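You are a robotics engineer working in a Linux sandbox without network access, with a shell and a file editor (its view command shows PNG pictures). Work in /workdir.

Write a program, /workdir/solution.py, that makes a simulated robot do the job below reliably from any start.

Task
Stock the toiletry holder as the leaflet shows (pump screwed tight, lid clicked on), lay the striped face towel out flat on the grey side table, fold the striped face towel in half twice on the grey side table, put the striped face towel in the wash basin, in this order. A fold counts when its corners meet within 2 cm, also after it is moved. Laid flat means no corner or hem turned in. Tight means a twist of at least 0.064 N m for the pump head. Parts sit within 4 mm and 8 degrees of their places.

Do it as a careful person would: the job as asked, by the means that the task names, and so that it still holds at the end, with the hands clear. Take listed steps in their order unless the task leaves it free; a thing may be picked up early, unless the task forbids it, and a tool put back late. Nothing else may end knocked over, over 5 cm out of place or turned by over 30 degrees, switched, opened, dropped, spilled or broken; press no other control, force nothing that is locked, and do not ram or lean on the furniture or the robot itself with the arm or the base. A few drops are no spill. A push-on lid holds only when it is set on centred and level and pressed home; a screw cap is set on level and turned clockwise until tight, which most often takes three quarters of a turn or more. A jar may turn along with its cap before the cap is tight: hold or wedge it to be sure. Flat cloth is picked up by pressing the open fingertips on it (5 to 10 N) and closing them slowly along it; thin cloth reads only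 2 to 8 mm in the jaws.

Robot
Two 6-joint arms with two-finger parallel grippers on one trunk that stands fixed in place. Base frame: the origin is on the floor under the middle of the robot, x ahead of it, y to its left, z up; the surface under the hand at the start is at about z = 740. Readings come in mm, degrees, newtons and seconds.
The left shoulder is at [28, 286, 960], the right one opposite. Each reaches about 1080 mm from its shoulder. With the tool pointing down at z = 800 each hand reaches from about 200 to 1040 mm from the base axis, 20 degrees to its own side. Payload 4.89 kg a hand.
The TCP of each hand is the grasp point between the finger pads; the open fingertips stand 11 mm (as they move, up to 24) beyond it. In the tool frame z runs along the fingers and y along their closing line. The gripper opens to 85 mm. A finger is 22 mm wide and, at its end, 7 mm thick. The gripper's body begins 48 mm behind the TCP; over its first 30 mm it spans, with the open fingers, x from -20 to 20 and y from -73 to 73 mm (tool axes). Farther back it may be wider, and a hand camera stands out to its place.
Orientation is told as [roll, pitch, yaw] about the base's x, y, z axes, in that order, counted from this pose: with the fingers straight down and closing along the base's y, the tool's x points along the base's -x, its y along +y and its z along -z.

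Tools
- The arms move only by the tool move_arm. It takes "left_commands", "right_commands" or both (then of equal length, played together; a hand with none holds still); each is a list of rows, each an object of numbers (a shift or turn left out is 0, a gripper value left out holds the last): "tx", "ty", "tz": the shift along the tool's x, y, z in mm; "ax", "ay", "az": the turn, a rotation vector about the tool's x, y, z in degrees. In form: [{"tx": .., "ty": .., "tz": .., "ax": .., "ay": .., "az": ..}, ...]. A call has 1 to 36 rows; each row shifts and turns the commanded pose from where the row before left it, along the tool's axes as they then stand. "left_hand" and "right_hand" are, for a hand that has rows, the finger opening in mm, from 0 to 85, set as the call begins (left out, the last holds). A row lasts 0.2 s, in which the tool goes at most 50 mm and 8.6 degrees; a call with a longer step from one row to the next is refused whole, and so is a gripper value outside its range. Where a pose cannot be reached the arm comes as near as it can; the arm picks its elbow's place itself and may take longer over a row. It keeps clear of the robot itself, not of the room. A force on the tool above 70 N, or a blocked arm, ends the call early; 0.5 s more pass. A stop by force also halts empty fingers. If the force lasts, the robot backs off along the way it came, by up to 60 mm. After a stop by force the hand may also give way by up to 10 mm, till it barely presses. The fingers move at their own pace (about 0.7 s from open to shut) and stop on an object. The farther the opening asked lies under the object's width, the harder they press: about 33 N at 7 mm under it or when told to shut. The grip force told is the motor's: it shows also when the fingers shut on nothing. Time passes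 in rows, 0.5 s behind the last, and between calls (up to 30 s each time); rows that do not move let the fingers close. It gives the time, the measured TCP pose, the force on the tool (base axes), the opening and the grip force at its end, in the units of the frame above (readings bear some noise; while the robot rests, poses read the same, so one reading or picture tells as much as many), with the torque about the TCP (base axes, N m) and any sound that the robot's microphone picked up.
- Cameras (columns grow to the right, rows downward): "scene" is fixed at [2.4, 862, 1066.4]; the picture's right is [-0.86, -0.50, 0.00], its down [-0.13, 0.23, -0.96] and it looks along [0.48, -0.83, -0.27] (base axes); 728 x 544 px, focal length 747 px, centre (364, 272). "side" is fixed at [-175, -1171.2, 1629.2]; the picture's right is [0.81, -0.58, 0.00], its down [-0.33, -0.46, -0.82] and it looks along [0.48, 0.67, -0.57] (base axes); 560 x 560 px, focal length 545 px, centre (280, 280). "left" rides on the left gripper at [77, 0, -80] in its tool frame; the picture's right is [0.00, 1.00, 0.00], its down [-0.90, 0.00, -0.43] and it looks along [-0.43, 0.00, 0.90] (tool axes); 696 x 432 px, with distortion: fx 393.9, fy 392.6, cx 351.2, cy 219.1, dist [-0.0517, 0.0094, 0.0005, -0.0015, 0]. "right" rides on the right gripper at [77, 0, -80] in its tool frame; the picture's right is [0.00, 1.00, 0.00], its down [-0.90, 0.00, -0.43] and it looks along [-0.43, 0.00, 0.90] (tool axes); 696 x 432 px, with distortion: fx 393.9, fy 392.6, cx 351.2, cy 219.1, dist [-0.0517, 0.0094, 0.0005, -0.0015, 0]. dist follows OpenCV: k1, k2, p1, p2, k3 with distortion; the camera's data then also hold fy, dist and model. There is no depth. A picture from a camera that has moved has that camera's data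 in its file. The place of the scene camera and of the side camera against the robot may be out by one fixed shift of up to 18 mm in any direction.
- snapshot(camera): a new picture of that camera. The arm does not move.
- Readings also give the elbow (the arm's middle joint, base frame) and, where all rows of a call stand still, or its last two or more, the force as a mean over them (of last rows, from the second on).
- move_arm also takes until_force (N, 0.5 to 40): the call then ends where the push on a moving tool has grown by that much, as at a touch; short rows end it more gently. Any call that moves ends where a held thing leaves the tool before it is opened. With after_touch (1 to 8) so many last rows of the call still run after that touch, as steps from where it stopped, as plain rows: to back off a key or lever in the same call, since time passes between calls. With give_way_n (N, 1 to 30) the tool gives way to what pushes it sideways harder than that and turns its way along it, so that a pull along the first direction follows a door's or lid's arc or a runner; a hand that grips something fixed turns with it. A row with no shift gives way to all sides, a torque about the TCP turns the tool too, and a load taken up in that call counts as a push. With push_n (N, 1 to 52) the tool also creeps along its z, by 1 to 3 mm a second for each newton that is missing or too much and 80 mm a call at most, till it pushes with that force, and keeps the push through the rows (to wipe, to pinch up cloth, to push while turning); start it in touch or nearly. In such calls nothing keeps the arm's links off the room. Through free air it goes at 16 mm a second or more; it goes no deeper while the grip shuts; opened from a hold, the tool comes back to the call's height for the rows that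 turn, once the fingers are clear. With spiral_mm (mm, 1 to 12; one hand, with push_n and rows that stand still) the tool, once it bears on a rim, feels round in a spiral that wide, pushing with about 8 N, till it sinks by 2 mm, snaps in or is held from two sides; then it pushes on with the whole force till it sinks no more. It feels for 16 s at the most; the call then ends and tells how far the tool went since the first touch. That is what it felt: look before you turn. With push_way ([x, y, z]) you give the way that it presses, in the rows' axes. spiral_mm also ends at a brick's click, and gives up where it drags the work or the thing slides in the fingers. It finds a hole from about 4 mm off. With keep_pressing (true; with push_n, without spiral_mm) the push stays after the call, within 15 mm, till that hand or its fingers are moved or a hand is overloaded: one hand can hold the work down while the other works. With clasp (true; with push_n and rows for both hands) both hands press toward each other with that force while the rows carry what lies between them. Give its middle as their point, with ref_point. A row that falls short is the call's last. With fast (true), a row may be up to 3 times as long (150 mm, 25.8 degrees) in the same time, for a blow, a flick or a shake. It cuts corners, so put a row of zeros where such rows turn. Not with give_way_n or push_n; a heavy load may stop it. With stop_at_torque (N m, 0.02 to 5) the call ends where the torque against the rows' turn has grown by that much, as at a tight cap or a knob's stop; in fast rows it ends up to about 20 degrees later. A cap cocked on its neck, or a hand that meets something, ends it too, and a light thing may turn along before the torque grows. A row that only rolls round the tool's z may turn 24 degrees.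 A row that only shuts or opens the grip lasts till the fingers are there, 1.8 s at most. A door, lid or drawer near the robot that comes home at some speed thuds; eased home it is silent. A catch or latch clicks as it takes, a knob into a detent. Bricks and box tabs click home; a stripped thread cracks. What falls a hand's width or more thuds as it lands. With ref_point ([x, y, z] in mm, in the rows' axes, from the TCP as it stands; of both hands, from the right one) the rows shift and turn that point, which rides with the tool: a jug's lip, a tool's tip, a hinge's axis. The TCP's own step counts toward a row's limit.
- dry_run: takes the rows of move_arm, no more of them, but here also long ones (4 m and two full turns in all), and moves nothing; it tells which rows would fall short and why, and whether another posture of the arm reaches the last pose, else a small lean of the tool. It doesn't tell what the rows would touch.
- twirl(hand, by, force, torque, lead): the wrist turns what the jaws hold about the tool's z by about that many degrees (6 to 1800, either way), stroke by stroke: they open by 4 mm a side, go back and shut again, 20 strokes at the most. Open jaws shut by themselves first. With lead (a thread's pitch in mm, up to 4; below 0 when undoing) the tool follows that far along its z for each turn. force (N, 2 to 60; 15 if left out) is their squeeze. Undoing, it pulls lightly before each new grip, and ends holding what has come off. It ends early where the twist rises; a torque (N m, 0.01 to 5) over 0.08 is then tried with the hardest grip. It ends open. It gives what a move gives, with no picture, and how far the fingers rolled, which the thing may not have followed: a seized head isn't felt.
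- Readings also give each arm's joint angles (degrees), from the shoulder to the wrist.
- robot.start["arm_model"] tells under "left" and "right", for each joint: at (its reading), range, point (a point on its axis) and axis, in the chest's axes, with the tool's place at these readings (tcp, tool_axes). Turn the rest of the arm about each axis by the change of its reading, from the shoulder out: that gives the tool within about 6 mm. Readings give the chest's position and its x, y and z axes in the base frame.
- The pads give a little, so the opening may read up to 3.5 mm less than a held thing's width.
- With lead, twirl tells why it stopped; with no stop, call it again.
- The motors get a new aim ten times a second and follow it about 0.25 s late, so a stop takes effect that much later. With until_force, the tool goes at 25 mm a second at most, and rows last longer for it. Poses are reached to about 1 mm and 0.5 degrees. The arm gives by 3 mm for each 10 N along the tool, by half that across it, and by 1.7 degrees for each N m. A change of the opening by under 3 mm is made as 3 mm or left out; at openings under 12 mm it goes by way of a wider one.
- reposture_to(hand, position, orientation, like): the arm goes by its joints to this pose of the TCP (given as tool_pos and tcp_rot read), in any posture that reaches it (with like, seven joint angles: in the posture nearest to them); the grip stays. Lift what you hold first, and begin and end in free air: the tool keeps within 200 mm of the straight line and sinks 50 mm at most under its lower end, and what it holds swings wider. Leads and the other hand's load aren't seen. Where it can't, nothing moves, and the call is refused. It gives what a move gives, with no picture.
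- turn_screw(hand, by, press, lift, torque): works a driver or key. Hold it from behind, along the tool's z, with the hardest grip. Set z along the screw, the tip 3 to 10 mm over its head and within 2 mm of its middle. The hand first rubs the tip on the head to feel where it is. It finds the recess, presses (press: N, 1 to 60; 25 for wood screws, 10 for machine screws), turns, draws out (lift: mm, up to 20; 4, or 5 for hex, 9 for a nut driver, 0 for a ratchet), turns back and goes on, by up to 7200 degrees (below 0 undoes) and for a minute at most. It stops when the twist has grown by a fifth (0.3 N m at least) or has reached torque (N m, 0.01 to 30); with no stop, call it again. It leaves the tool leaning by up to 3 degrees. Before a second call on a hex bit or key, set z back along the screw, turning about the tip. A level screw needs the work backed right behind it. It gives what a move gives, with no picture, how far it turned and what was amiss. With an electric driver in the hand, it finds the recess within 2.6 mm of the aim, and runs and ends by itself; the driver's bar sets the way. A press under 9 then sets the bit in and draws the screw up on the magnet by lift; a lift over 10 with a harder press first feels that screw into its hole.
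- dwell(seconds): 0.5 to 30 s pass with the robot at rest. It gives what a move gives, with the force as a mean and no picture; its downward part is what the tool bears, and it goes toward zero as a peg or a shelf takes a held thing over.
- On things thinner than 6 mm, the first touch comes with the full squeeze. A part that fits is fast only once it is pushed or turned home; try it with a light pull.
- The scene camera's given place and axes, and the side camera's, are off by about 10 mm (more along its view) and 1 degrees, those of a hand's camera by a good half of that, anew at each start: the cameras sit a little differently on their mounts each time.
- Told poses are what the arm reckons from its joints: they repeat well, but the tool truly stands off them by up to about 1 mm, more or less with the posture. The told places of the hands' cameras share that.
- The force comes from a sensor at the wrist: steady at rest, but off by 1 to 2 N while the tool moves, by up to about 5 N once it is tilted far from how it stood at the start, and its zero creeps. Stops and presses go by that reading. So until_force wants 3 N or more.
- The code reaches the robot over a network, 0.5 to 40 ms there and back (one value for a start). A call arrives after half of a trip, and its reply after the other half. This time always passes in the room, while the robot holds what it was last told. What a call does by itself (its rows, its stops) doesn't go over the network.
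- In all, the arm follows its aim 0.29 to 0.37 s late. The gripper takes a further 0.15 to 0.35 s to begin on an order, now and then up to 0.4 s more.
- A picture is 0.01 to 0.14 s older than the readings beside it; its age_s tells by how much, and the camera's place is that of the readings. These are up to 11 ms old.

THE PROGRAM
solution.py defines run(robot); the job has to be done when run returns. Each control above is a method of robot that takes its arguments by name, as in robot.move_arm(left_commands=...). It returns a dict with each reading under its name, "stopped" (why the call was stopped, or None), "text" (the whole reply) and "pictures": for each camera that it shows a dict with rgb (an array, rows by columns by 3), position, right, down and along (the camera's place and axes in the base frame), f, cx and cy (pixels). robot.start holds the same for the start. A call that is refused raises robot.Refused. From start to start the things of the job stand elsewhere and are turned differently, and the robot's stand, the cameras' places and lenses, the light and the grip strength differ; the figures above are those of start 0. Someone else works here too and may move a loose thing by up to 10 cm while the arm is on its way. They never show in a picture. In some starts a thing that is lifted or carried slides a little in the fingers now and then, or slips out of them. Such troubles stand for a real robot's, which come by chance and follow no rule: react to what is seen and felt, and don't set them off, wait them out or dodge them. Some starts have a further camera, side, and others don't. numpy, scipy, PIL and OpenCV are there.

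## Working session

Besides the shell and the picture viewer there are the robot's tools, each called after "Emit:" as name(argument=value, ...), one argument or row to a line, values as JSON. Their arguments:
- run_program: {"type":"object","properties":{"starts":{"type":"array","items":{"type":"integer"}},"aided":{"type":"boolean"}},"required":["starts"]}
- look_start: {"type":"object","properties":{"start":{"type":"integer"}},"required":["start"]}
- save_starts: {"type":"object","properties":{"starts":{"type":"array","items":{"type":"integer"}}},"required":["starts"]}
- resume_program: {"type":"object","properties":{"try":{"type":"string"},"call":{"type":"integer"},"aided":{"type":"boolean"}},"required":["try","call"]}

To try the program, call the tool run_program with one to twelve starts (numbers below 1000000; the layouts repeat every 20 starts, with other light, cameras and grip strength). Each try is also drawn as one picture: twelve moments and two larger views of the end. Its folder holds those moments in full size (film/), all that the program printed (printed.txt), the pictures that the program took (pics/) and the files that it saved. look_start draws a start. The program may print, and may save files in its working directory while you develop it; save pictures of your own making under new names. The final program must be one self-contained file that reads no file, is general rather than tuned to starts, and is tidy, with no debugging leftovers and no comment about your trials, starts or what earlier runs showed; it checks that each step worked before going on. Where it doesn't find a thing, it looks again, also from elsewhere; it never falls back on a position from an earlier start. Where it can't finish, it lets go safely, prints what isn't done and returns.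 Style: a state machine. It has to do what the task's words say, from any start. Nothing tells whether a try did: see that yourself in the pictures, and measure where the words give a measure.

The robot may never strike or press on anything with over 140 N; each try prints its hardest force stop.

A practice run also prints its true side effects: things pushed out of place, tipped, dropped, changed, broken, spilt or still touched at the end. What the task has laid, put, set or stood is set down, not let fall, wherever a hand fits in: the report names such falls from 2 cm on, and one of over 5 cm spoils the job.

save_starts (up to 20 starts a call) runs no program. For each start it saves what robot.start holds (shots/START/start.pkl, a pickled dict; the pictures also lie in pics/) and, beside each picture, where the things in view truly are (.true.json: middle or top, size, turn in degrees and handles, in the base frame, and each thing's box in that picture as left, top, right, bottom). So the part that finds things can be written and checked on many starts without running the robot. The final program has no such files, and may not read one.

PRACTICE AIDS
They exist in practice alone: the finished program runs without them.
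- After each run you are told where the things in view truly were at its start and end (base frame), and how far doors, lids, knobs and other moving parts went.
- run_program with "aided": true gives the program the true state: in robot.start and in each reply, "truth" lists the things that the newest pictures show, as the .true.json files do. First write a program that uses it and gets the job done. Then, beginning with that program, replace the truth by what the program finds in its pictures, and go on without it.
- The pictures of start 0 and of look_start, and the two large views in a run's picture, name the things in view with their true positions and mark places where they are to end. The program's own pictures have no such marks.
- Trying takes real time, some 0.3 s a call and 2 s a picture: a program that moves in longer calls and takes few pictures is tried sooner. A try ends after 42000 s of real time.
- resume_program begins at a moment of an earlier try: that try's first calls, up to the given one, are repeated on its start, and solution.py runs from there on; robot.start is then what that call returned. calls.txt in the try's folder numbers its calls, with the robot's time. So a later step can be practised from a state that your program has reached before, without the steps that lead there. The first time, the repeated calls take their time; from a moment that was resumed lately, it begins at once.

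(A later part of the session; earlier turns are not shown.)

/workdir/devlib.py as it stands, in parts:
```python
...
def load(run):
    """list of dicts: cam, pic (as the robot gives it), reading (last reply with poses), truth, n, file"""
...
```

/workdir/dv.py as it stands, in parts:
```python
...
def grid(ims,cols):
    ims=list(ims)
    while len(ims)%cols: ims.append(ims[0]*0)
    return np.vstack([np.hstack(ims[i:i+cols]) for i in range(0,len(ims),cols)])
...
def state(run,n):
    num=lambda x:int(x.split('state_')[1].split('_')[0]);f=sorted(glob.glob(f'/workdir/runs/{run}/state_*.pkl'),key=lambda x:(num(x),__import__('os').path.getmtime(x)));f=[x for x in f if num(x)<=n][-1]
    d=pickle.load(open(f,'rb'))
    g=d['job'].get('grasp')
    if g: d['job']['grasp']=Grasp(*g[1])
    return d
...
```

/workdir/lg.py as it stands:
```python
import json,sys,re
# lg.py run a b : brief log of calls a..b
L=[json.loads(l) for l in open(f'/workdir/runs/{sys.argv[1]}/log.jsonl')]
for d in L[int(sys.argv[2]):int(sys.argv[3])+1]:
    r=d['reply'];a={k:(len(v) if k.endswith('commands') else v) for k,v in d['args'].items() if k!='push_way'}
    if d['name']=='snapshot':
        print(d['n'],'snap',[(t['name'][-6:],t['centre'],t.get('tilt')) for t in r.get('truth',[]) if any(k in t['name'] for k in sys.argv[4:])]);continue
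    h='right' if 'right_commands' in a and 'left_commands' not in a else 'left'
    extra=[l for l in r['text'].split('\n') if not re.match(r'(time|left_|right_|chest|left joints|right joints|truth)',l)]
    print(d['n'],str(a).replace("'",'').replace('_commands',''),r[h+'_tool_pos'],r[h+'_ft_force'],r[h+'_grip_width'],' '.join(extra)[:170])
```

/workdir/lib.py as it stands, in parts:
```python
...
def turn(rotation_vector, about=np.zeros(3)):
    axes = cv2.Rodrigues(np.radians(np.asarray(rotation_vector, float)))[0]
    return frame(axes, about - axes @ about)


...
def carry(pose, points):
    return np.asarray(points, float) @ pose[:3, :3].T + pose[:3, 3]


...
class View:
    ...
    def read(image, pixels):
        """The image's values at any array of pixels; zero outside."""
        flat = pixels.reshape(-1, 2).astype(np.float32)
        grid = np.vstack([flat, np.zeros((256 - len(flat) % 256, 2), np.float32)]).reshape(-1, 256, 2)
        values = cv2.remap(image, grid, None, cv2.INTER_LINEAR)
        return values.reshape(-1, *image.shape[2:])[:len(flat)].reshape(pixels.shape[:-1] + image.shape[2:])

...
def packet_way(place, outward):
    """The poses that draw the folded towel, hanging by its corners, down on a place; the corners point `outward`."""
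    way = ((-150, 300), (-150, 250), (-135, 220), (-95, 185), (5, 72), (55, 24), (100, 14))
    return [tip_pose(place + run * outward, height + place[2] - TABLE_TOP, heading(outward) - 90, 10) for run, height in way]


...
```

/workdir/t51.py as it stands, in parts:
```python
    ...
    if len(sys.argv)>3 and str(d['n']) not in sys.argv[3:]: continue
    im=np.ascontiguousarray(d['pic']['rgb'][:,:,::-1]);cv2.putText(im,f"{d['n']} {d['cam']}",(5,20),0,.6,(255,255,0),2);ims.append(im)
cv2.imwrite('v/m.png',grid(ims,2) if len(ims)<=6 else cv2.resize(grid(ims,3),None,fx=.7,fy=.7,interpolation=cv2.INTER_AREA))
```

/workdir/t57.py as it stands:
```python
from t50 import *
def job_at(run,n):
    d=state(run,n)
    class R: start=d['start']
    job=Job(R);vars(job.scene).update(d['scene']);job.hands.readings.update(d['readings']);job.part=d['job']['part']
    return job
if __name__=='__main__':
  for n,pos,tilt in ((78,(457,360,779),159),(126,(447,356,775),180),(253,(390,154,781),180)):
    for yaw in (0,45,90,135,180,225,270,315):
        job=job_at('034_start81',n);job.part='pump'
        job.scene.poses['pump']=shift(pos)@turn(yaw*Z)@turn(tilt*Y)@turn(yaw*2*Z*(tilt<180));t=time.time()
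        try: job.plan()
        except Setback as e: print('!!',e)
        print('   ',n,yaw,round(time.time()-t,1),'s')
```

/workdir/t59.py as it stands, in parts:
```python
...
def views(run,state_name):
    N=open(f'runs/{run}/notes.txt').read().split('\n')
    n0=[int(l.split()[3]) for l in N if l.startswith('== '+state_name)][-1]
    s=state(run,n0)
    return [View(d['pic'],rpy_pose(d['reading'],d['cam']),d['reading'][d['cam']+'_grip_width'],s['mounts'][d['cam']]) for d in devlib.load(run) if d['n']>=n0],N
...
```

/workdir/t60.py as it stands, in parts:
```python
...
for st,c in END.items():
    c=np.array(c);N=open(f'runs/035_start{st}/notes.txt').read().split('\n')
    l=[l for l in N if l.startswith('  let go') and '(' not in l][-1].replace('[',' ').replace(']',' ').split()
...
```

```bash
cd /workdir; for s in 82 84 85 86 87 88 89 90 91; do echo -n "$s "; grep -E "let go [0-9]|basin \(" runs/034_start$s/notes.txt | tail -2 | cut -c1-90 | tr '\n' ' '; echo; done; for s in 98 101; do echo == $s; awk '/== map_towel/{p=1} p' runs/035_start$s/notes.txt | sed 's/np.float64//g' | cut -c1-230 | head -28; done; awk '/== map_towel/{p=1} p' runs/035_start98/notes.txt | grep -E "^==|!!" | awk '{printf "%s:%s ", $2,$4}'; python lg.py 035_start98 296 301 | cut -c1-330;  python lg.py 035_start101 323 328 | cut -c1-330
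```

```text
82   basin (array([ 491.29, -394.09,  740.66]), 0.5129679258625295) 0.30759993494343907   let go 8.4 [ 574.5 -337.7  784.6] [-0.7 -1.1  1.9] 
84   basin (array([ 644.11, -430.95,  740.74]), -0.14155719472264733) 0.5008742724118   let go 9.2 [ 729.  -376.9  785. ] [-1.7 -1.1  4.2] 
85   basin (array([ 519.46, -315.4 ,  740.17]), 0.24705536543259063) 0.4476431237808311   let go 8.4 [ 602.9 -259.1  785. ] [-1.  -0.4  2.2] 
86   basin (array([ 507.41, -312.51,  741.11]), 0.46056173435920833) 0.4942517675270784   let go 9.3 [ 425.5 -369.5  785.6] [1.2 0.7 3.1] 
87   basin (array([ 566.07, -406.87,  739.64]), -0.09754938348259082) 0.24221194986730038   let go 9.3 [ 650.1 -352.4  784.9] [-1.3  0.1  2.3] 
88   basin (array([ 533.59, -394.57,  739.62]), 0.07218493112939878) 0.4169372977808012   let go 10.1 [ 618.1 -339.2  784.9] [-1.3 -1.7  3.3] 
89   basin (array([ 571.81, -316.1 ,  740.06]), -0.2890811725530703) 0.5135467268066506   let go 10.1 [ 488.9 -371.1  784.1] [1.4 1.9 3.1] 
90   basin (array([ 547.66, -304.87,  740.27]), 0.18583443956498777) 0.3998751961708166   let go 9.2 [ 465.8 -361.   784. ] [0.9 1.4 4.8] 
91   basin (array([ 406.38, -346.7 ,  740.56]), -0.05849327481780733) 0.32693658876452814   let go 9.4 [ 490.2 -292.1  784.6] [-0.8 -1.1  1.9] 
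== 98
== map_towel lid 256 404.0
  basin (array([ 426.04, -417.46,  738.92]), -7.605105780816312) 0.434854814539666
  room [448.   -89.62 740.  ] -60.15924184713191 -60.15924184713191
== make_room lid 273 423.1
  basin (array([ 426.04, -417.45,  739.92]), -7.656602439561985) 0.43219254652587713
  pushed None [0.1 1.3 0.4]
== make_room lid 283 441.7
  basin (array([ 419.52, -478.57,  739.82]), -2.370085771599462) 0.4649616743453648
== spread lid 289 448.4
  towel True 32068.0 [[384.7, 63.2], [394.9, -137.7], [504.0, -186.5], [541.2, 38.9]] 155.1 [199. 224.]
  tips [(503.0, -184.0, 115, False), (541.0, 39.0, -123, True), (385.0, 63.0, -63, True)]
  chosen {'left': (385.0, 63.0, 27), 'right': (503.0, -184.0, -155)} []
  hover left [ 1.1 -0.9] 5.0
  hover right [-1.3 -0.6] 1.0
  pressed [((7.6), [1.3, -0.8, -1.2]), ((-0.1), [-0.1, -0.0, -0.2])]
  pinched [(2.9, [1.7, -1.8, -0.8]), (2.9, [0.0, 0.1, -0.6])]
== lay lid 299 461.1
== trail lid 300 464.6
  trail [(0.0), (0.0)]
  let go [(2.3, [347.4, 105.3, 772.0], [-0.4, 0.0, 0.0])]
== spread lid 306 474.8
  towel False 61760.0 [[335.8, 106.7], [581.1, -223.1], [662.6, -166.2], [609.0, 163.5]] 104.3 [279. 376.]
  tips [(581.0, -223.0, 83, True), (658.0, -166.0, 165, False), (608.0, 162.0, -123, False), (336.0, 106.0, -23, True)]
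  chosen {'left': (336.0, 106.0, 67), 'right': (581.0, -223.0, -7)} []
  hover left [ 2.2 -0.6] 5.0
  hover right [1.2 0.3] 2.0
  pressed [((7.7), [0.8, -0.4, -1.3]), ((8.9), [-0.1, 0.5, -1.7])]
  pinched [(2.9, [1.8, -1.3, -1.1]), (3.6, [0.4, 2.4, -0.2])]
== 101
== map_towel lid 282 426.8
  basin (array([ 470.71, -449.68,  738.65]), 6.009819193654592) 0.4023877850506142
  room [ 456.5 -139.9  740. ] -78.22021240953609 -78.22021240953609
== make_room lid 299 446.2
  basin (array([ 471.48, -449.38,  740.17]), 6.198716136310632) 0.44074225259958155
  pushed None [ 0.2  0.9 -0.5]
== make_room lid 309 465.9
  basin (array([ 479.41, -527.21,  739.9 ]), -0.13050388289464604) 0.43215431490492917
== spread lid 315 472.6
  towel True 31458.5 [[371.2, -6.3], [393.5, -218.7], [506.0, -247.4], [531.5, -18.6]] 147.7 [195. 226.]
  tips [(397.0, -216.0, 17, False), (506.0, -245.0, 118, False), (532.0, -18.0, -119, True), (371.0, -6.0, -53, True)]
  chosen {'left': (371.0, -6.0, 37), 'right': (506.0, -245.0, -152)} []
  hover left [1.7 0.1] 4.0
  hover right [-1.3  0.5] 1.0
  pressed [((7.3), [0.0, -1.4, -0.9]), ((5.0), [-0.4, 0.4, 1.2])]
  pinched [(2.9, [0.6, -2.0, -0.3]), (3.6, [-1.1, 0.5, -0.5])]
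== lay lid 325 490.2
  stretched 419 [-0.4 -0.9 -1. ] [ 0.1  0.9 -0.4]
  taut 419 [-0.4 -0.9 -1. ] [ 0.1  0.9 -0.4] 2.4 0.0
== trail lid 327 500.7
  trail [(0.0), (0.0)]
  let go [(2.4, [357.1, 54.6, 772.3], [-0.4, -1.1, 0.9])]
== spread lid 332 510.4
  towel False 48290.0 [[339.6, 59.7], [612.2, -130.6], [690.6, -123.1], [618.0, 147.1]] 169.7 [284. 299.]
  tips [(346.0, 59.0, -10, False), (687.0, -125.0, 140, False), (616.0, 144.0, -116, False)]
  chosen {'left': (616.0, 144.0, -236), 'right': (346.0, 59.0, -100)} []
  hover left [ 37.4 -92.6] 5.0
  hover right [ 0.6 -9.6] 5.0
map_towel:256 make_room:273 make_room:283 spread:289 lay:299 trail:300 spread:306 lay:323 spread:332 fold_long:337 fold_short:351 return_basin:367 return_basin:378 stow:384 make_room:398 make_room:409 spread:415 trail:424 spread:430 trail:440 spread:446 lay:457 spread:466 lay:479 spread:488 the:did recover:502 spread:502 lay:514 spread:524 lay:536 trail:540 spread:545 trail:555 spread:561 lay:572 spread:581 lay:593 spread:603 trail:614 spread:620 lay:631 spread:640 lay:653 spread:662 fold_long:667 fold_short:680 return_basin:696 return_basin:707 stow:713 make_room:727 make_room:738 spread:744 lay:755 spread:763 trail:777 spread:783 lay:794 spread:803 lay:815 spread:824 fold_long:832 a:was recover:843 make_room:846 spread:853 trail:862 spread:868 trail:878 spread:884 lay:895 spread:904 lay:916 spread:925 lay:937 spread:946 trail:957 spread:963 lay:974 spread:983 trail:994 spread:1000 lay:1011 spread:1020 trail:1031 spread:1037 lay:1048 spread:1057 the:did recover:1072 spread:1072 lay:1084 spread:1093 lay:1105 spread:1114 fold_long:1119 fold_short:1132 return_basin:1148 return_basin:1159 stow:1165 finish:1181 296 {left: 2, right: 2} [388.1, 57.3, 811.6] [-0.4, -0.2, -0.7] 39.5 
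297 {left: 9, right: 9, until_force: 4} [389.6, 56.9, 770.1] [-0.3, -0.1, -0.4] 39.5 
298 {left: 3, right: 3, push_n: 7} [390.2, 55.8, 765.6] [-2.0, 0.7, 7.6] 40.0 
299 {left: 1, right: 1, push_n: 7, left_hand: 0.0, right_hand: 0.0} [390.6, 54.8, 766.0] [0.4, 1.4, 7.1] 2.9 
300 {left: 15, right: 15} [623.2, 27.2, 1038.3] [-0.8, -0.2, -0.9] 2.3 stopped in row 15 (right hand): the held thing left the tool; the commanded pose is now the measured one
301 {right: 1, right_hand: 60.0} [626.8, -202.9, 1040.3] [-0.1, 0.0, -0.6] 60.3 
323 {left: 9, right: 9, until_force: 4} [376.7, -11.8, 769.2] [-1.1, 0.1, 0.8] 40.0 
324 {left: 3, right: 3, push_n: 7} [376.7, -12.9, 765.9] [-2.7, 1.1, 7.3] 40.8 
325 {left: 1, right: 1, push_n: 7, left_hand: 0.0, right_hand: 0.0} [377.3, -13.5, 766.5] [-1.1, -1.8, 7.3] 2.9 
326 {left: 15, right: 15} [642.2, -23.8, 1045.2] [-0.9, -0.7, -1.0] 2.4 
327 {left: 33, right: 33, until_force: 3} [640.1, 69.4, 1049.4] [-0.4, -0.9, -1.0] 2.4 stopped in row 33 (right hand): the held thing left the tool; the commanded pose is now the measured one
328 {right: 1, right_hand: 60.0} [639.9, -349.3, 1049.9] [-0.2, 1.1, -0.4] 60.4 
```

```bash
cd /workdir; export OMP_NUM_THREADS=1 OPENBLAS_NUM_THREADS=1; sed 's/np.float64//g' runs/035_start98/notes.txt | awk '/== fold_long/{p=1} /== make_room/{p=0} p' | cut -c1-200 | grep -v -E "basin|pushed"; cat > t61.py <<'E'
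from dv import *
import sys
run=sys.argv[1];D=[d for d in devlib.load(run) if any(int(a.split('-')[0])<=d['n']<=int(a.split('-')[-1]) for a in sys.argv[2:])]
ims=[]
for d in D:
    im=np.ascontiguousarray(d['pic']['rgb'][:,:,::-1]);cv2.putText(im,f"{d['n']} {d['cam']}",(5,20),0,.6,(255,255,0),2);ims.append(im)
cv2.imwrite('v/m.png',grid(ims,2) if len(ims)<=4 else cv2.resize(grid(ims,3),None,fx=.7,fy=.7,interpolation=cv2.INTER_AREA) if len(ims)<=12 else cv2.resize(grid(ims,5),None,fx=.45,fy=.45,interpolation=cv2.INTER_AREA))
E
python t61.py 035_start98 387-398 716-727 1168-1178
```

```text
== fold_long lid 337 517.4
  clear [25, 25]
  hover left [-0.5  0.2] 1.0
  hover right [-1.6  0.1] 1.0
  pressed [((5.6), [-0.3, 0.2, 2.2]), ((5.4), [0.6, 0.1, 2.6])]
  pinched [(4.7, [-0.8, -0.4, 4.6]), (4.4, [0.4, 0.3, 4.7])]
  mate left [292.76 116.07] 42 [19.15 -0.11]
  mate right [ 298.36 -298.38] 46 [18.27 -0.11]
  let go [(4.7, [345.7, 111.8, 781.3], [-0.3, 0.5, -0.6]), (4.4, [350.4, -275.4, 781.2], [0.8, -0.1, 0.2])]
== fold_short lid 351 536.5
  towel True 57479.5 [[306.9, 124.6], [313.6, -291.9], [454.6, -296.7], [443.2, 125.0]] 77.6 [142. 424.]
  clear [22]
  hover right [ 4.8 -0.3] 4.0
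  pressed [((3.4), [0.4, -0.2, -0.1])]
  pinched [(12.0, [0.8, 0.5, 3.8])]
  mate right [306.87 124.57] 44 [  0.19 -17.2 ]
  let go [(11.2, [373.1, 78.0, 791.3], [0.7, 1.0, 2.1])]
== stow lid 384 585.2
  towel True 26805.5 [[306.5, 108.0], [302.4, -86.5], [446.4, -77.2], [443.6, 107.7]] 136.9 [145. 198.]
  clear 42 -1
  clear 49 -1
  clear 56 -1
  clear 63 25
  hover right [ 2.5 -0.8] 2.0
  pressed [((10.4), [0.6, 0.2, -1.2])]
  pinched [(9.1, [1.7, 1.4, 6.4])]
  bared 0.0 1.0
  let go [(8.1, [360.1, 77.0, 789.0], [-1.3, -0.2, 1.1])]
== fold_long lid 667 1062.0
  clear [25, 25]
  hover left [-0.5 -1.1] 4.0
  hover right [-1.5 -0. ] 1.0
  pressed [((6.7), [0.3, -0.2, 2.1]), ((5.1), [0.8, 0.3, 2.5])]
  pinched [(4.4, [-0.5, -0.9, 4.5]), (4.7, [0.2, 0.7, 4.8])]
  mate left [294.87 114.37] 43 [19.46 -0.84]
  mate right [ 290.35 -300.68] 46 [17.7  -0.77]
  let go [(4.4, [348.1, 109.3, 781.2], [1.2, 0.4, 0.6]), (4.4, [343.6, -280.3, 780.4], [-0.3, -0.3, -0.1])]
== fold_short lid 680 1079.6
  towel True 57900.5 [[309.1, 121.9], [304.5, -297.4], [447.8, -302.8], [444.8, 120.8]] 75.3 [143. 424.]
  clear [19]
  hover right [5.8 1.3] 5.0
  pressed [((5.5), [0.3, -0.3, -0.5])]
  pinched [(11.7, [1.1, 0.4, 3.5])]
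  mate right [309.09 121.93] 44 [ -0.29 -18.38]
  let go [(10.4, [374.4, 72.2, 790.3], [0.6, 1.6, 2.1])]
== stow lid 713 1128.2
  towel True 26694.5 [[304.4, 102.6], [306.5, -91.8], [450.7, -81.3], [444.1, 105.6]] 136.1 [144. 197.]
  clear 42 -1
  clear 49 -1
  clear 56 -1
  clear 63 25
  hover right [ 2.1 -2.8] 3.0
  pressed [((7.7), [1.3, -0.1, -1.4])]
  pinched [(14.0, [1.8, 0.8, 6.0])]
  bared 0.0 0.3770746
  let go [(11.7, [362.5, 68.8, 794.0], [0.3, 0.1, 0.6])]
== fold_long lid 832 1320.3
  clear [25, 6]
  hover left [-0.7 -1. ] 3.0
  hover right [-0.1 -0.9] 2.0
  pressed [((8.1), [0.5, 0.1, 1.9]), ((5.8), [0.2, -0.6, 2.3])]
  pinched [(4.4, [-0.4, 0.2, 4.5]), (4.4, [-0.0, 0.1, 4.6])]
  mate left [292.5  69.3] 45 [20.52 -2.12]
  mate right [ 259.44 -340.48] 44 [15.49 -1.6 ]
!! a hand was stopped: out of reach
== recover lid 843 1335.3
  let go [(4.4, [346.0, 61.7, 775.3], [0.5, 0.6, 0.4]), (4.4, [313.7, -324.4, 779.3], [0.4, -0.3, 0.6])]
== fold_long lid 1119 1791.0
  clear [24, 25]
  hover left [-1.  -1.6] 4.0
  hover right [-1.2  1.7] 2.0
  pressed [((6.7), [0.9, -0.1, 1.8]), ((4.8), [0.4, 0.6, 2.4])]
  pinched [(4.4, [0.7, -0.3, 4.5]), (4.4, [-0.2, 0.8, 4.4])]
  mate left [297.15 118.71] 0 0
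  mate right [ 290.9  -291.02] 44 [17.07 -0.47]
  let go [(4.4, [347.5, 117.6, 781.5], [0.9, -0.1, 0.2]), (4.4, [342.7, -272.6, 781.5], [0.4, 0.2, 0.4])]
== fold_short lid 1132 1808.4
  towel True 57170.0 [[308.5, 131.0], [305.3, -290.9], [446.8, -293.5], [444.0, 128.0]] 74.4 [141. 423.]
  clear [23]
  hover right [ 3.4 -0.6] 3.0
  pressed [((6.5), [-0.2, -0.7, -0.8])]
  pinched [(8.1, [0.1, -0.2, 3.6])]
  mate right [308.51 131.  ] 44 [ -0.24 -19.35]
  let go [(7.5, [373.8, 80.4, 791.6], [0.3, 0.5, 1.5])]
== stow lid 1165 1859.5
  towel True 26953.5 [[308.0, 115.1], [304.5, -80.0], [446.9, -76.5], [447.0, 111.2]] 135.6 [143. 197.]
  clear 42 -1
  clear 49 -1
  clear 56 25
  hover right [ 1.3 -3.6] 4.0
  pressed [((10.7), [0.3, 0.1, -2.2])]
  pinched [(13.3, [2.0, 0.2, 7.1])]
  bared 0.0 0.0
  let go 11.2 [ 503.3 -361.5  784.5] [-1.7 -2.1  4.1]
== finish lid 1181 1891.2
  final True [148. 200.] 27972.5 [111.27 103.38]
```

View /workdir/v/m.png

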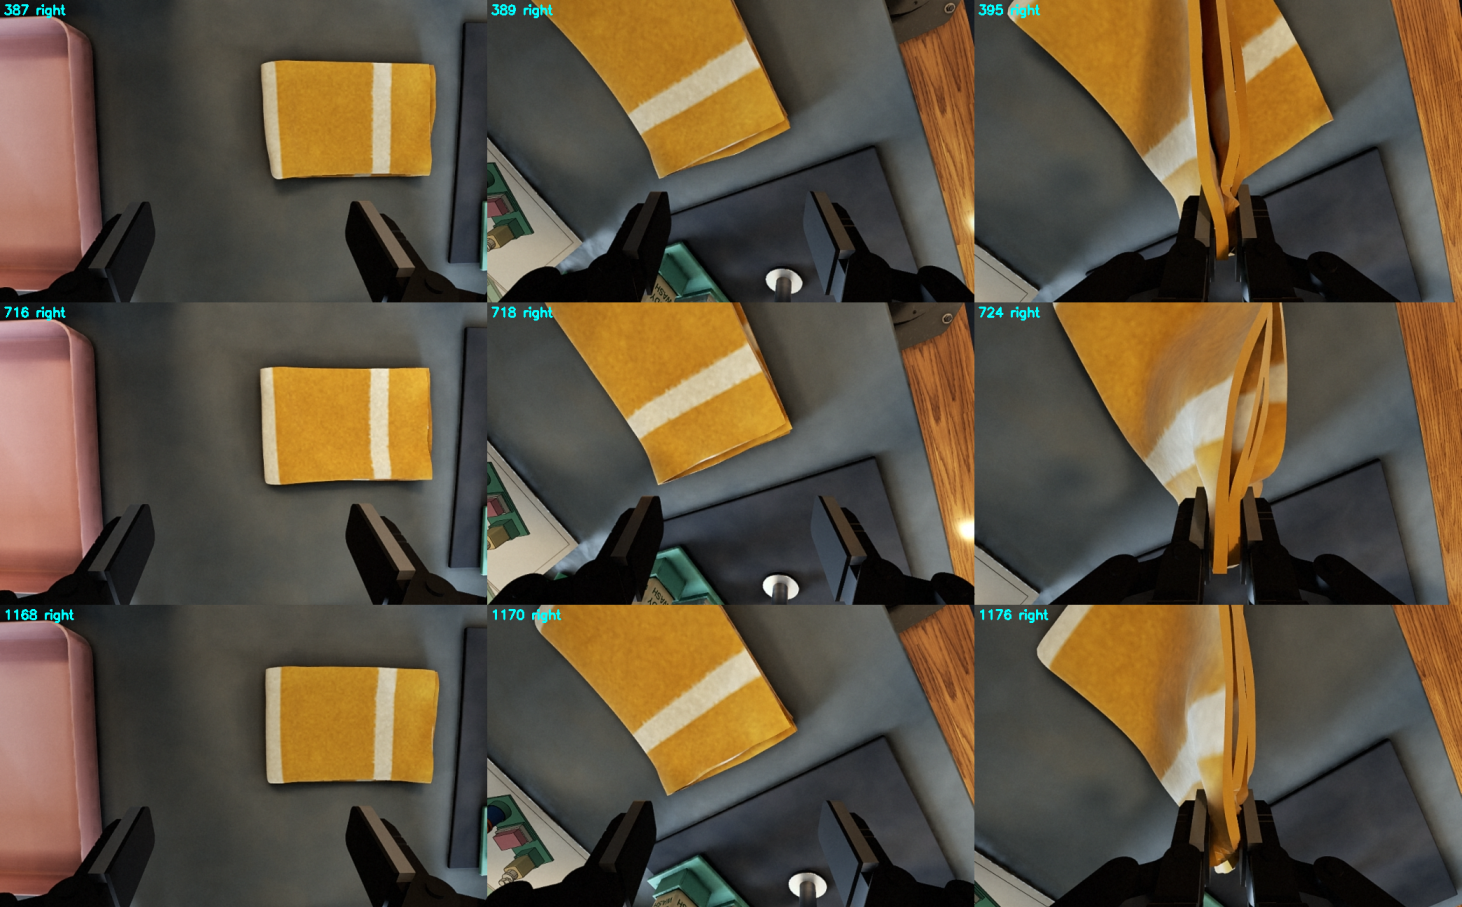

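```bash
cd /workdir; export OMP_NUM_THREADS=1 OPENBLAS_NUM_THREADS=1; cat > t62.py <<'E'
from t57 import *
import re
for st in list(range(80,104)):
    run=f'034_start{st}' if st<92 else f'035_start{st}'
    N=open(f'runs/{run}/notes.txt').read().replace('np.float64','').split('\n')
    n=[int(l.split()[3]) for l in N if l.startswith('== stow')]
    if not n: continue
    d=state(run,n[0]);job=job_at(run,n[0]);sc=job.scene
    k=[i for i,l in enumerate(N) if l.startswith('== stow')][0]
    nl=eval(N[k+1][N[k+1].index('[['):N[k+1].index(']]')+2])[0]
    ang=[l.split()[1:] for l in N[k:k+7] if l.startswith('  clear')]
    arm=job.hands.arms['right'];basin=sc.poses['basin']
    ways=[max(map(arm.strain,packet_way(carry(basin,(0,0,4)),carry(turn(a*Z),basin[:3,0])))) for a in (34,214)]
    L=sc.poses['leaflet'];ends=carry(L,[(0,-210,0),(0,210,0)])[:,0]
    print(st,st%20,'table',sc.table[:2,3].round(),'leaf',ends.round(),'spot',d['job']['spot'][:2].round(),'room',round(ends.min()-d['job']['spot'][0]-139),'corner',nl,ang[-1],'basin',basin[:2,3].round(),np.round(ways,2),'lays',sum(l.startswith('== lay') or l.startswith('== trail') for l in N))
E
python t62.py
```

```text
82 2 table [608. -15.] leaf [701. 664.] spot [476. -46.] room 50 corner [343.0, 148.0] ['42', '25'] basin [ 491. -394.] [0. 0.] lays 1
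83 3 table [655. -65.] leaf [754. 776.] spot [ 554. -144.] room 61 corner [412.0, 28.1] ['42', '25'] basin [ 516. -417.] [0. 0.] lays 2
84 4 table [708. -68.] leaf [825. 810.] spot [ 606. -116.] room 65 corner [461.6, 73.2] ['42', '25'] basin [ 644. -431.] [0. 0.] lays 3
85 5 table [658.  35.] leaf [788. 802.] spot [556.  -5.] room 92 corner [414.8, 189.2] ['42', '25'] basin [ 519. -315.] [0. 0.] lays 2
86 6 table [658.  32.] leaf [799. 741.] spot [556.  10.] room 45 corner [418.4, 198.4] ['42', '25'] basin [ 507. -313.] [0. 0.] lays 1
87 7 table [658. -65.] leaf [791. 784.] spot [556. -90.] room 88 corner [431.5, 105.8] ['42', '25'] basin [ 566. -407.] [0. 0.] lays 1
88 8 table [658. -65.] leaf [795. 795.] spot [556. -91.] room 100 corner [423.2, 102.6] ['42', '25'] basin [ 534. -395.] [0. 0.] lays 3
89 9 table [658.  35.] leaf [771. 734.] spot [546.   5.] room 50 corner [393.5, 176.4] ['42', '25'] basin [ 572. -316.] [0. 0.] lays 1
90 10 table [658.  32.] leaf [741. 784.] spot [556.   8.] room 46 corner [415.7, 195.7] ['42', '25'] basin [ 548. -305.] [0. 0.] lays 1
91 11 table [558. -15.] leaf [667. 688.] spot [456. -98.] room 71 corner [318.0, 109.3] ['49', '25'] basin [ 406. -347.] [inf inf] lays 2
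92 12 table [608. -15.] leaf [676. 719.] spot [490. -41.] room 46 corner [357.7, 147.3] ['42', '25'] basin [ 521. -366.] [0. 0.] lays 1
93 13 table [608. -18.] leaf [725. 710.] spot [506. -40.] room 65 corner [366.7, 135.5] ['42', '25'] basin [ 511. -359.] [0. 0.] lays 1
94 14 table [708.  32.] leaf [829. 821.] spot [606. -49.] room 76 corner [470.8, 136.1] ['42', '25'] basin [ 569. -324.] [0. 0.] lays 1
95 15 table [608. -68.] leaf [737. 693.] spot [506. -89.] room 48 corner [369.6, 98.2] ['42', '25'] basin [ 523. -428.] [0. 0.] lays 1
96 16 table [608.  32.] leaf [649. 641.] spot [438.   9.] room 64 corner [307.7, 204.1] ['42', '25'] basin [ 585. -338.] [0. 0.] lays 1
97 17 table [705. -15.] leaf [765. 750.] spot [550. -41.] room 61 corner [408.4, 132.3] ['42', '25'] basin [ 597. -378.] [0. 0.] lays 1
98 18 table [558. -65.] leaf [670. 640.] spot [448. -90.] room 53 corner [306.5, 108.0] ['63', '25'] basin [ 419. -417.] [inf inf] lays 33
99 19 table [658.  32.] leaf [745. 775.] spot [553. -17.] room 53 corner [416.7, 169.1] ['42', '25'] basin [ 525. -310.] [0. 0.] lays 1
100 0 table [ 605. -115.] leaf [718. 747.] spot [ 504. -159.] room 75 corner [367.9, 26.7] ['42', '25'] basin [ 444. -444.] [0.   0.56] lays 5
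101 1 table [ 558. -115.] leaf [701. 679.] spot [ 456. -140.] room 84 corner [301.5, 50.3] ['63', '25'] basin [ 479. -449.] [0.   0.07] lays 15
102 2 table [608. -18.] leaf [701. 664.] spot [476. -47.] room 50 corner [344.5, 139.1] ['42', '25'] basin [ 490. -394.] [0. 0.] lays 1
103 3 table [658. -65.] leaf [757. 778.] spot [ 556. -145.] room 61 corner [409.9, 44.1] ['42', '25'] basin [ 512. -426.] [0. 0.] lays 1
```

```bash
cd /workdir; export OMP_NUM_THREADS=1 OPENBLAS_NUM_THREADS=1; cat > t63.py <<'E'
import json,re,sys,glob
for run in sorted(glob.glob('runs/034_*')+glob.glob('runs/035_*'),key=lambda r:int(r.split('start')[1])):
    N=open(run+'/notes.txt').read();L={d['n']:d for d in map(json.loads,open(run+'/log.jsonl'))}
    S=[(m[1],int(m[2])) for m in re.finditer(r'== (\w+) \w+ (\d+)',N)]
    k=[i for i,s in enumerate(S) if s[0] in('lay','trail')]
    if not k: continue
    k=k[0];n=S[k][1];r=L[n]['reply'];p=L[n-1]['reply'];q=L[n+1]['reply']
    print(run[5:],S[k][0],'->',S[k+1][0],S[k+2][0],'press',[round(p[h+'_ft_force'][2],1) for h in('left','right')],'dt',round(r['time']-p['time'],1),'w',r['left_grip_width'],r['right_grip_width'],'F',r['left_grip_force'],r['right_grip_force'],'z',r['right_tool_pos'][2],'lifted',q['left_grip_width'],q['right_grip_width'],q['left_grip_force'],q['right_grip_force'])
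E
python t63.py
```

```text
034_start82 lay -> spread fold_long press [11.1, 9.6] dt 1.7 w 2.8 2.8 F 37.8 37.5 z 766.1 lifted 2.4 2.4 37.9 37.3
034_start83 lay -> spread lay press [7.1, 7.1] dt 1.4 w 3.3 2.3 F 19.7 20.1 z 766.4 lifted 2.6 2.3 19.9 20.2
034_start84 lay -> trail spread press [6.8, 5.4] dt 5.7 w 2.8 3.6 F 23.3 5.7 z 767.6 lifted 2.8 0.0 22.9 19.2
034_start85 lay -> spread lay press [7.6, 3.5] dt 5.7 w 2.8 3.6 F 36.7 11.5 z 766.4 lifted 2.4 2.8 37.2 8.2
034_start86 lay -> spread fold_long press [7.6, 4.5] dt 2.4 w 2.9 3.5 F 30.6 30.8 z 766.7 lifted 2.6 2.9 30.9 31.2
034_start87 lay -> spread recover press [6.7, 7.7] dt 1.4 w 2.8 2.8 F 24.1 24.2 z 765.6 lifted 2.8 2.5 23.8 23.6
034_start88 lay -> trail spread press [1.4, 1.9] dt 5.7 w 2.5 2.5 F 36.0 6.8 z 766.6 lifted 2.5 0.3 35.5 0.1
034_start89 lay -> spread fold_long press [10.0, 2.8] dt 1.8 w 2.7 8.0 F 37.4 28.2 z 767.4 lifted 2.3 4.0 37.9 13.3
034_start90 lay -> spread fold_long press [2.9, 5.5] dt 5.7 w 3.2 5.1 F 23.4 3.7 z 771.3 lifted 2.7 2.7 23.8 23.6
034_start91 lay -> spread lay press [7.2, 9.1] dt 1.7 w 2.5 3.6 F 31.9 31.7 z 766.0 lifted 2.5 3.2 31.6 31.6
035_start92 lay -> spread fold_long press [8.4, 1.6] dt 1.4 w 2.3 3.3 F 44.0 43.7 z 766.2 lifted 2.3 2.6 43.9 44.0
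035_start93 lay -> spread fold_long press [8.4, 4.8] dt 5.6 w 2.3 4.4 F 37.0 10.0 z 768.2 lifted 2.3 3.6 36.6 7.6
035_start94 lay -> spread fold_long press [9.3, 3.8] dt 5.6 w 2.7 3.6 F 25.5 6.7 z 766.5 lifted 2.4 3.2 25.5 5.9
035_start95 lay -> spread fold_long press [1.1, 5.2] dt 1.7 w 2.9 3.2 F 23.9 23.8 z 771.7 lifted 2.3 3.2 24.2 23.6
035_start96 lay -> spread fold_long press [7.9, 4.8] dt 1.5 w 2.8 2.4 F 30.6 30.5 z 767.2 lifted 2.4 2.4 30.6 30.9
035_start97 lay -> spread fold_long press [8.1, 3.3] dt 1.9 w 2.9 4.1 F 24.7 15.2 z 767.0 lifted 2.9 3.1 24.7 25.1
035_start98 lay -> trail spread press [7.6, -0.1] dt 1.6 w 2.9 2.9 F 22.1 22.5 z 766.2 lifted 2.3 0.0 22.5 17.7
035_start99 lay -> spread fold_long press [10.9, 3.1] dt 3.0 w 2.8 3.7 F 29.8 30.0 z 766.1 lifted 2.8 2.8 29.5 30.4
035_start100 lay -> trail spread press [9.8, 5.3] dt 1.5 w 2.9 2.0 F 20.5 21.3 z 770.1 lifted 2.9 0.0 20.1 13.8
035_start101 lay -> trail spread press [7.3, 5.0] dt 5.6 w 2.9 3.6 F 22.4 5.6 z 766.3 lifted 2.4 3.1 22.9 4.3
035_start102 lay -> spread fold_long press [11.3, 7.4] dt 1.7 w 2.9 3.2 F 28.8 28.5 z 766.2 lifted 2.3 2.9 28.8 28.6
035_start103 lay -> spread fold_long press [7.4, 4.7] dt 1.4 w 2.9 4.0 F 33.9 34.0 z 767.0 lifted 2.3 2.3 33.9 33.6
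```

```bash
cd /workdir; for r in runs/031_start67 runs/032_start67; do echo "#### $r"; awk '/^SKIP=False/{p=1} p' $r/solution.py | cut -c1-220; cat $r/notes.txt | cut -c1-200 | head -30; done; python - <<'E'
import json
L={d['n']:d for d in map(json.loads,open('/workdir/runs/035_start101/log.jsonl'))}
for n in (324,325,326): print(L[n]['reply']['text'][:900],'\n')
E
```

```text
#### runs/031_start67
SKIP=False
import glob as _glob
def _which(robot):
    t=robot.start['time']
    C=[]
    for run,n in CASES:
        for l in open(f'/workdir/runs/{run}/log.jsonl'):
            d=_json.loads(l)
            if d['n']==n: C.append((abs(d['reply']['time']-t)+norm(np.subtract(d['reply']['right_tool_pos'],robot.start['right_tool_pos'])),run,n));break
    return min(C)[1:]
CASES=[('030_start67',250),('030_start73',291),('030_start61',326)]
def run(robot):
    name,n=_which(robot)
    robot=Rec(robot)
    job,state=load_state(Job,robot,f'/workdir/runs/{name}/state_{n}_lay.pkl')
    hands=job.hands
    def say(w): print(name,w,hands.readings['time'],[(hands.width(h),hands.readings[h+'_grip_force'],hands.force(h)[2],hands.readings[h+'_tool_pos'][2]) for h in HANDS])
    hands.readings.update({k:v for k,v in _START.items() if k!='pictures'})
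    say('start')
    weak=lambda: hands.readings['right_grip_force']<15
    hands.send({'right':[STILL]},0);say('plain shut')
    if weak(): hands.send({'right':[STILL]},0,push_n=3);say('shut with push 3')
    if weak(): hands.follow({'right':[raised(hands.pose('right'),4)]},opening=0,rest=2);say('raised 4')
    if weak(): hands.send({'right':[STILL]},0);say('plain shut')
    hands.follow({h:[raised(hands.pose(h),100)] for h in HANDS},step=35);say('lifted');report(job,'lifted')
    print(corners_now(job))
_r=run
def run(robot):
    global _START
    _START=dict(robot.start);_r(robot)
  >> lifted (592,22,3) (529,-135,2) (565,-193,101) (446,30,107) spread 253 0.3
#### runs/032_start67
SKIP=False
import glob as _glob
def _which(robot):
    t=robot.start['time']
    C=[]
    for run,n in CASES:
        for l in open(f'/workdir/runs/{run}/log.jsonl'):
            d=_json.loads(l)
            if d['n']==n: C.append((abs(d['reply']['time']-t)+norm(np.subtract(d['reply']['right_tool_pos'],robot.start['right_tool_pos'])),run,n));break
    return min(C)[1:]
CASES=[('030_start67',250),('030_start73',291),('030_start61',326)]
def run(robot):
    name,n=_which(robot)
    robot=Rec(robot)
    job,state=load_state(Job,robot,f'/workdir/runs/{name}/state_{n}_lay.pkl')
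    hands=job.hands
    def say(w): print(name,w,hands.readings['time'],[(hands.width(h),hands.readings[h+'_grip_force'],float(hands.force(h)[2]),hands.readings[h+'_tool_pos'][2]) for h in HANDS])
    hands.readings.update({k:v for k,v in _START.items() if k!='pictures'})
    say('start')
    weak=lambda: hands.readings['right_grip_force']<15
    hands.grip(hands.width('right')+5,'right');say('opened')
    hands.grip(0,'right');say('plain shut')
    if weak():
        hands.grip(14,'right');say('opened 14')
        hands.grip(0,'right');say('plain shut')
    hands.follow({h:[raised(hands.pose(h),100)] for h in HANDS},step=35);say('lifted');report(job,'lifted')
    print(corners_now(job)[0].tolist())
    print(job.lay());say('laid');print(corners_now(job)[0].tolist(),corners_now(job)[1])
_r=run
def run(robot):
    global _START
    _START=dict(robot.start);_r(robot)
  >> lifted (592,22,3) (529,-135,2) (565,-191,98) (446,30,107) spread 251 0.3
== lay lid 3 369.6
  >> lay (559,87,3) (525,-123,5) (605,-242,3) (577,26,245) spread 332 0.23
time: 484.6
left_tool_pos: [376.7, -12.9, 765.9]
left_tcp_rot: [-8.7, 0.1, 37.5]
left_ft_force: [-2.7, 1.1, 7.3]
left_mean force: [-1.7, 0.68, 4.14]
left_moment: [0.14, 0.08, 0.03]
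left_grip_width: 40.8
left_grip_force: 2.0
left_joint angles: [38.3, 27.7, 0.0, 124.1, 160.3, 87.8, 75.9]
left_elbow: [211.0, 292.0, 1336.1]
right_tool_pos: [501.8, -238.7, 768.0]
right_tcp_rot: [-9.1, 0.1, -152.2]
right_ft_force: [0.0, 0.6, 5.0]
right_mean force: [0.01, 0.57, 3.54]
right_moment: [0.01, 0.04, 0.02]
right_grip_width: 40.4
right_grip_force: 0.6
right_joint angles: [1.7, 22.8, 0.0, 126.7, 145.6, 81.8, 153.5]
right_elbow: [224.9, -408.1, 1352.2]
left joints allow a turn about the tool's z of: [250.0, -100.0]
right joints allow a turn about the tool's z of: [20.0, -320.0]
chest position: [-0.2, -0.1, 960.1]
chest axes: [[1.0, 0.0, 0.0002], [0.0, 1.0, 0.0], [-0.0002, 0.0, 1.0]] 

time: 490.2
left_tool_pos: [377.3, -13.5, 766.5]
left_tcp_rot: [-9.5, -0.2, 37.4]
left_ft_force: [-1.1, -1.8, 7.3]
left_moment: [-0.04, -0.1, 0.01]
left_grip_width: 2.9
left_grip_force: 22.4
left_joint angles: [38.3, 27.8, 0.0, 124.5, 161.6, 87.8, 75.9]
left_elbow: [211.0, 292.0, 1336.1]
right_tool_pos: [501.1, -238.6, 766.3]
right_tcp_rot: [-9.1, 0.2, -152.1]
right_ft_force: [-0.5, 0.9, 8.1]
right_moment: [-0.07, 0.04, 0.02]
right_grip_width: 3.6
right_grip_force: 5.6
right_joint angles: [1.7, 23.0, 0.0, 126.9, 146.1, 81.8, 153.5]
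right_elbow: [225.9, -408.0, 1351.0]
left joints allow a turn about the tool's z of: [250.0, -100.0]
right joints allow a turn about the tool's z of: [20.0, -320.0]
chest position: [-0.2, -0.1, 960.1]
chest axes: [[1.0, 0.0, 0.0002], [0.0, 1.0, 0.0], [-0.0002, 0.0, 1.0]] 

time: 493.9
left_tool_pos: [642.2, -23.8, 1045.2]
left_tcp_rot: [0.3, -0.1, 60.1]
left_ft_force: [-0.9, -0.7, -1.0]
left_moment: [0.07, -0.13, -0.04]
left_grip_width: 2.4
left_grip_force: 22.9
left_joint angles: [26.8, 32.8, 0.0, 61.5, 94.0, 90.1, 86.9]
left_elbow: [261.9, 310.2, 1316.9]
right_tool_pos: [640.7, -255.7, 1046.4]
right_tcp_rot: [-0.2, 0.2, -60.2]
right_ft_force: [-0.6, 0.3, -0.7]
right_moment: [-0.05, -0.09, -0.02]
right_grip_width: 3.1
right_grip_force: 4.3
right_joint angles: [2.9, 14.5, 0.0, 87.7, 101.9, 89.9, 63.1]
right_elbow: [166.2, -408.0, 1371.0]
left joints allow a turn about the tool's z of: [260.0, -80.0]
right joints allow a turn about the tool's z of: [110.0, -230.0]
chest position: [-0.0, -0.1, 960.1]
chest axes: [[1.0, 0.0, 0.0001], [0.0, 1.0, 0.0], [-0.0001, 0.0, 1.0]] 
```

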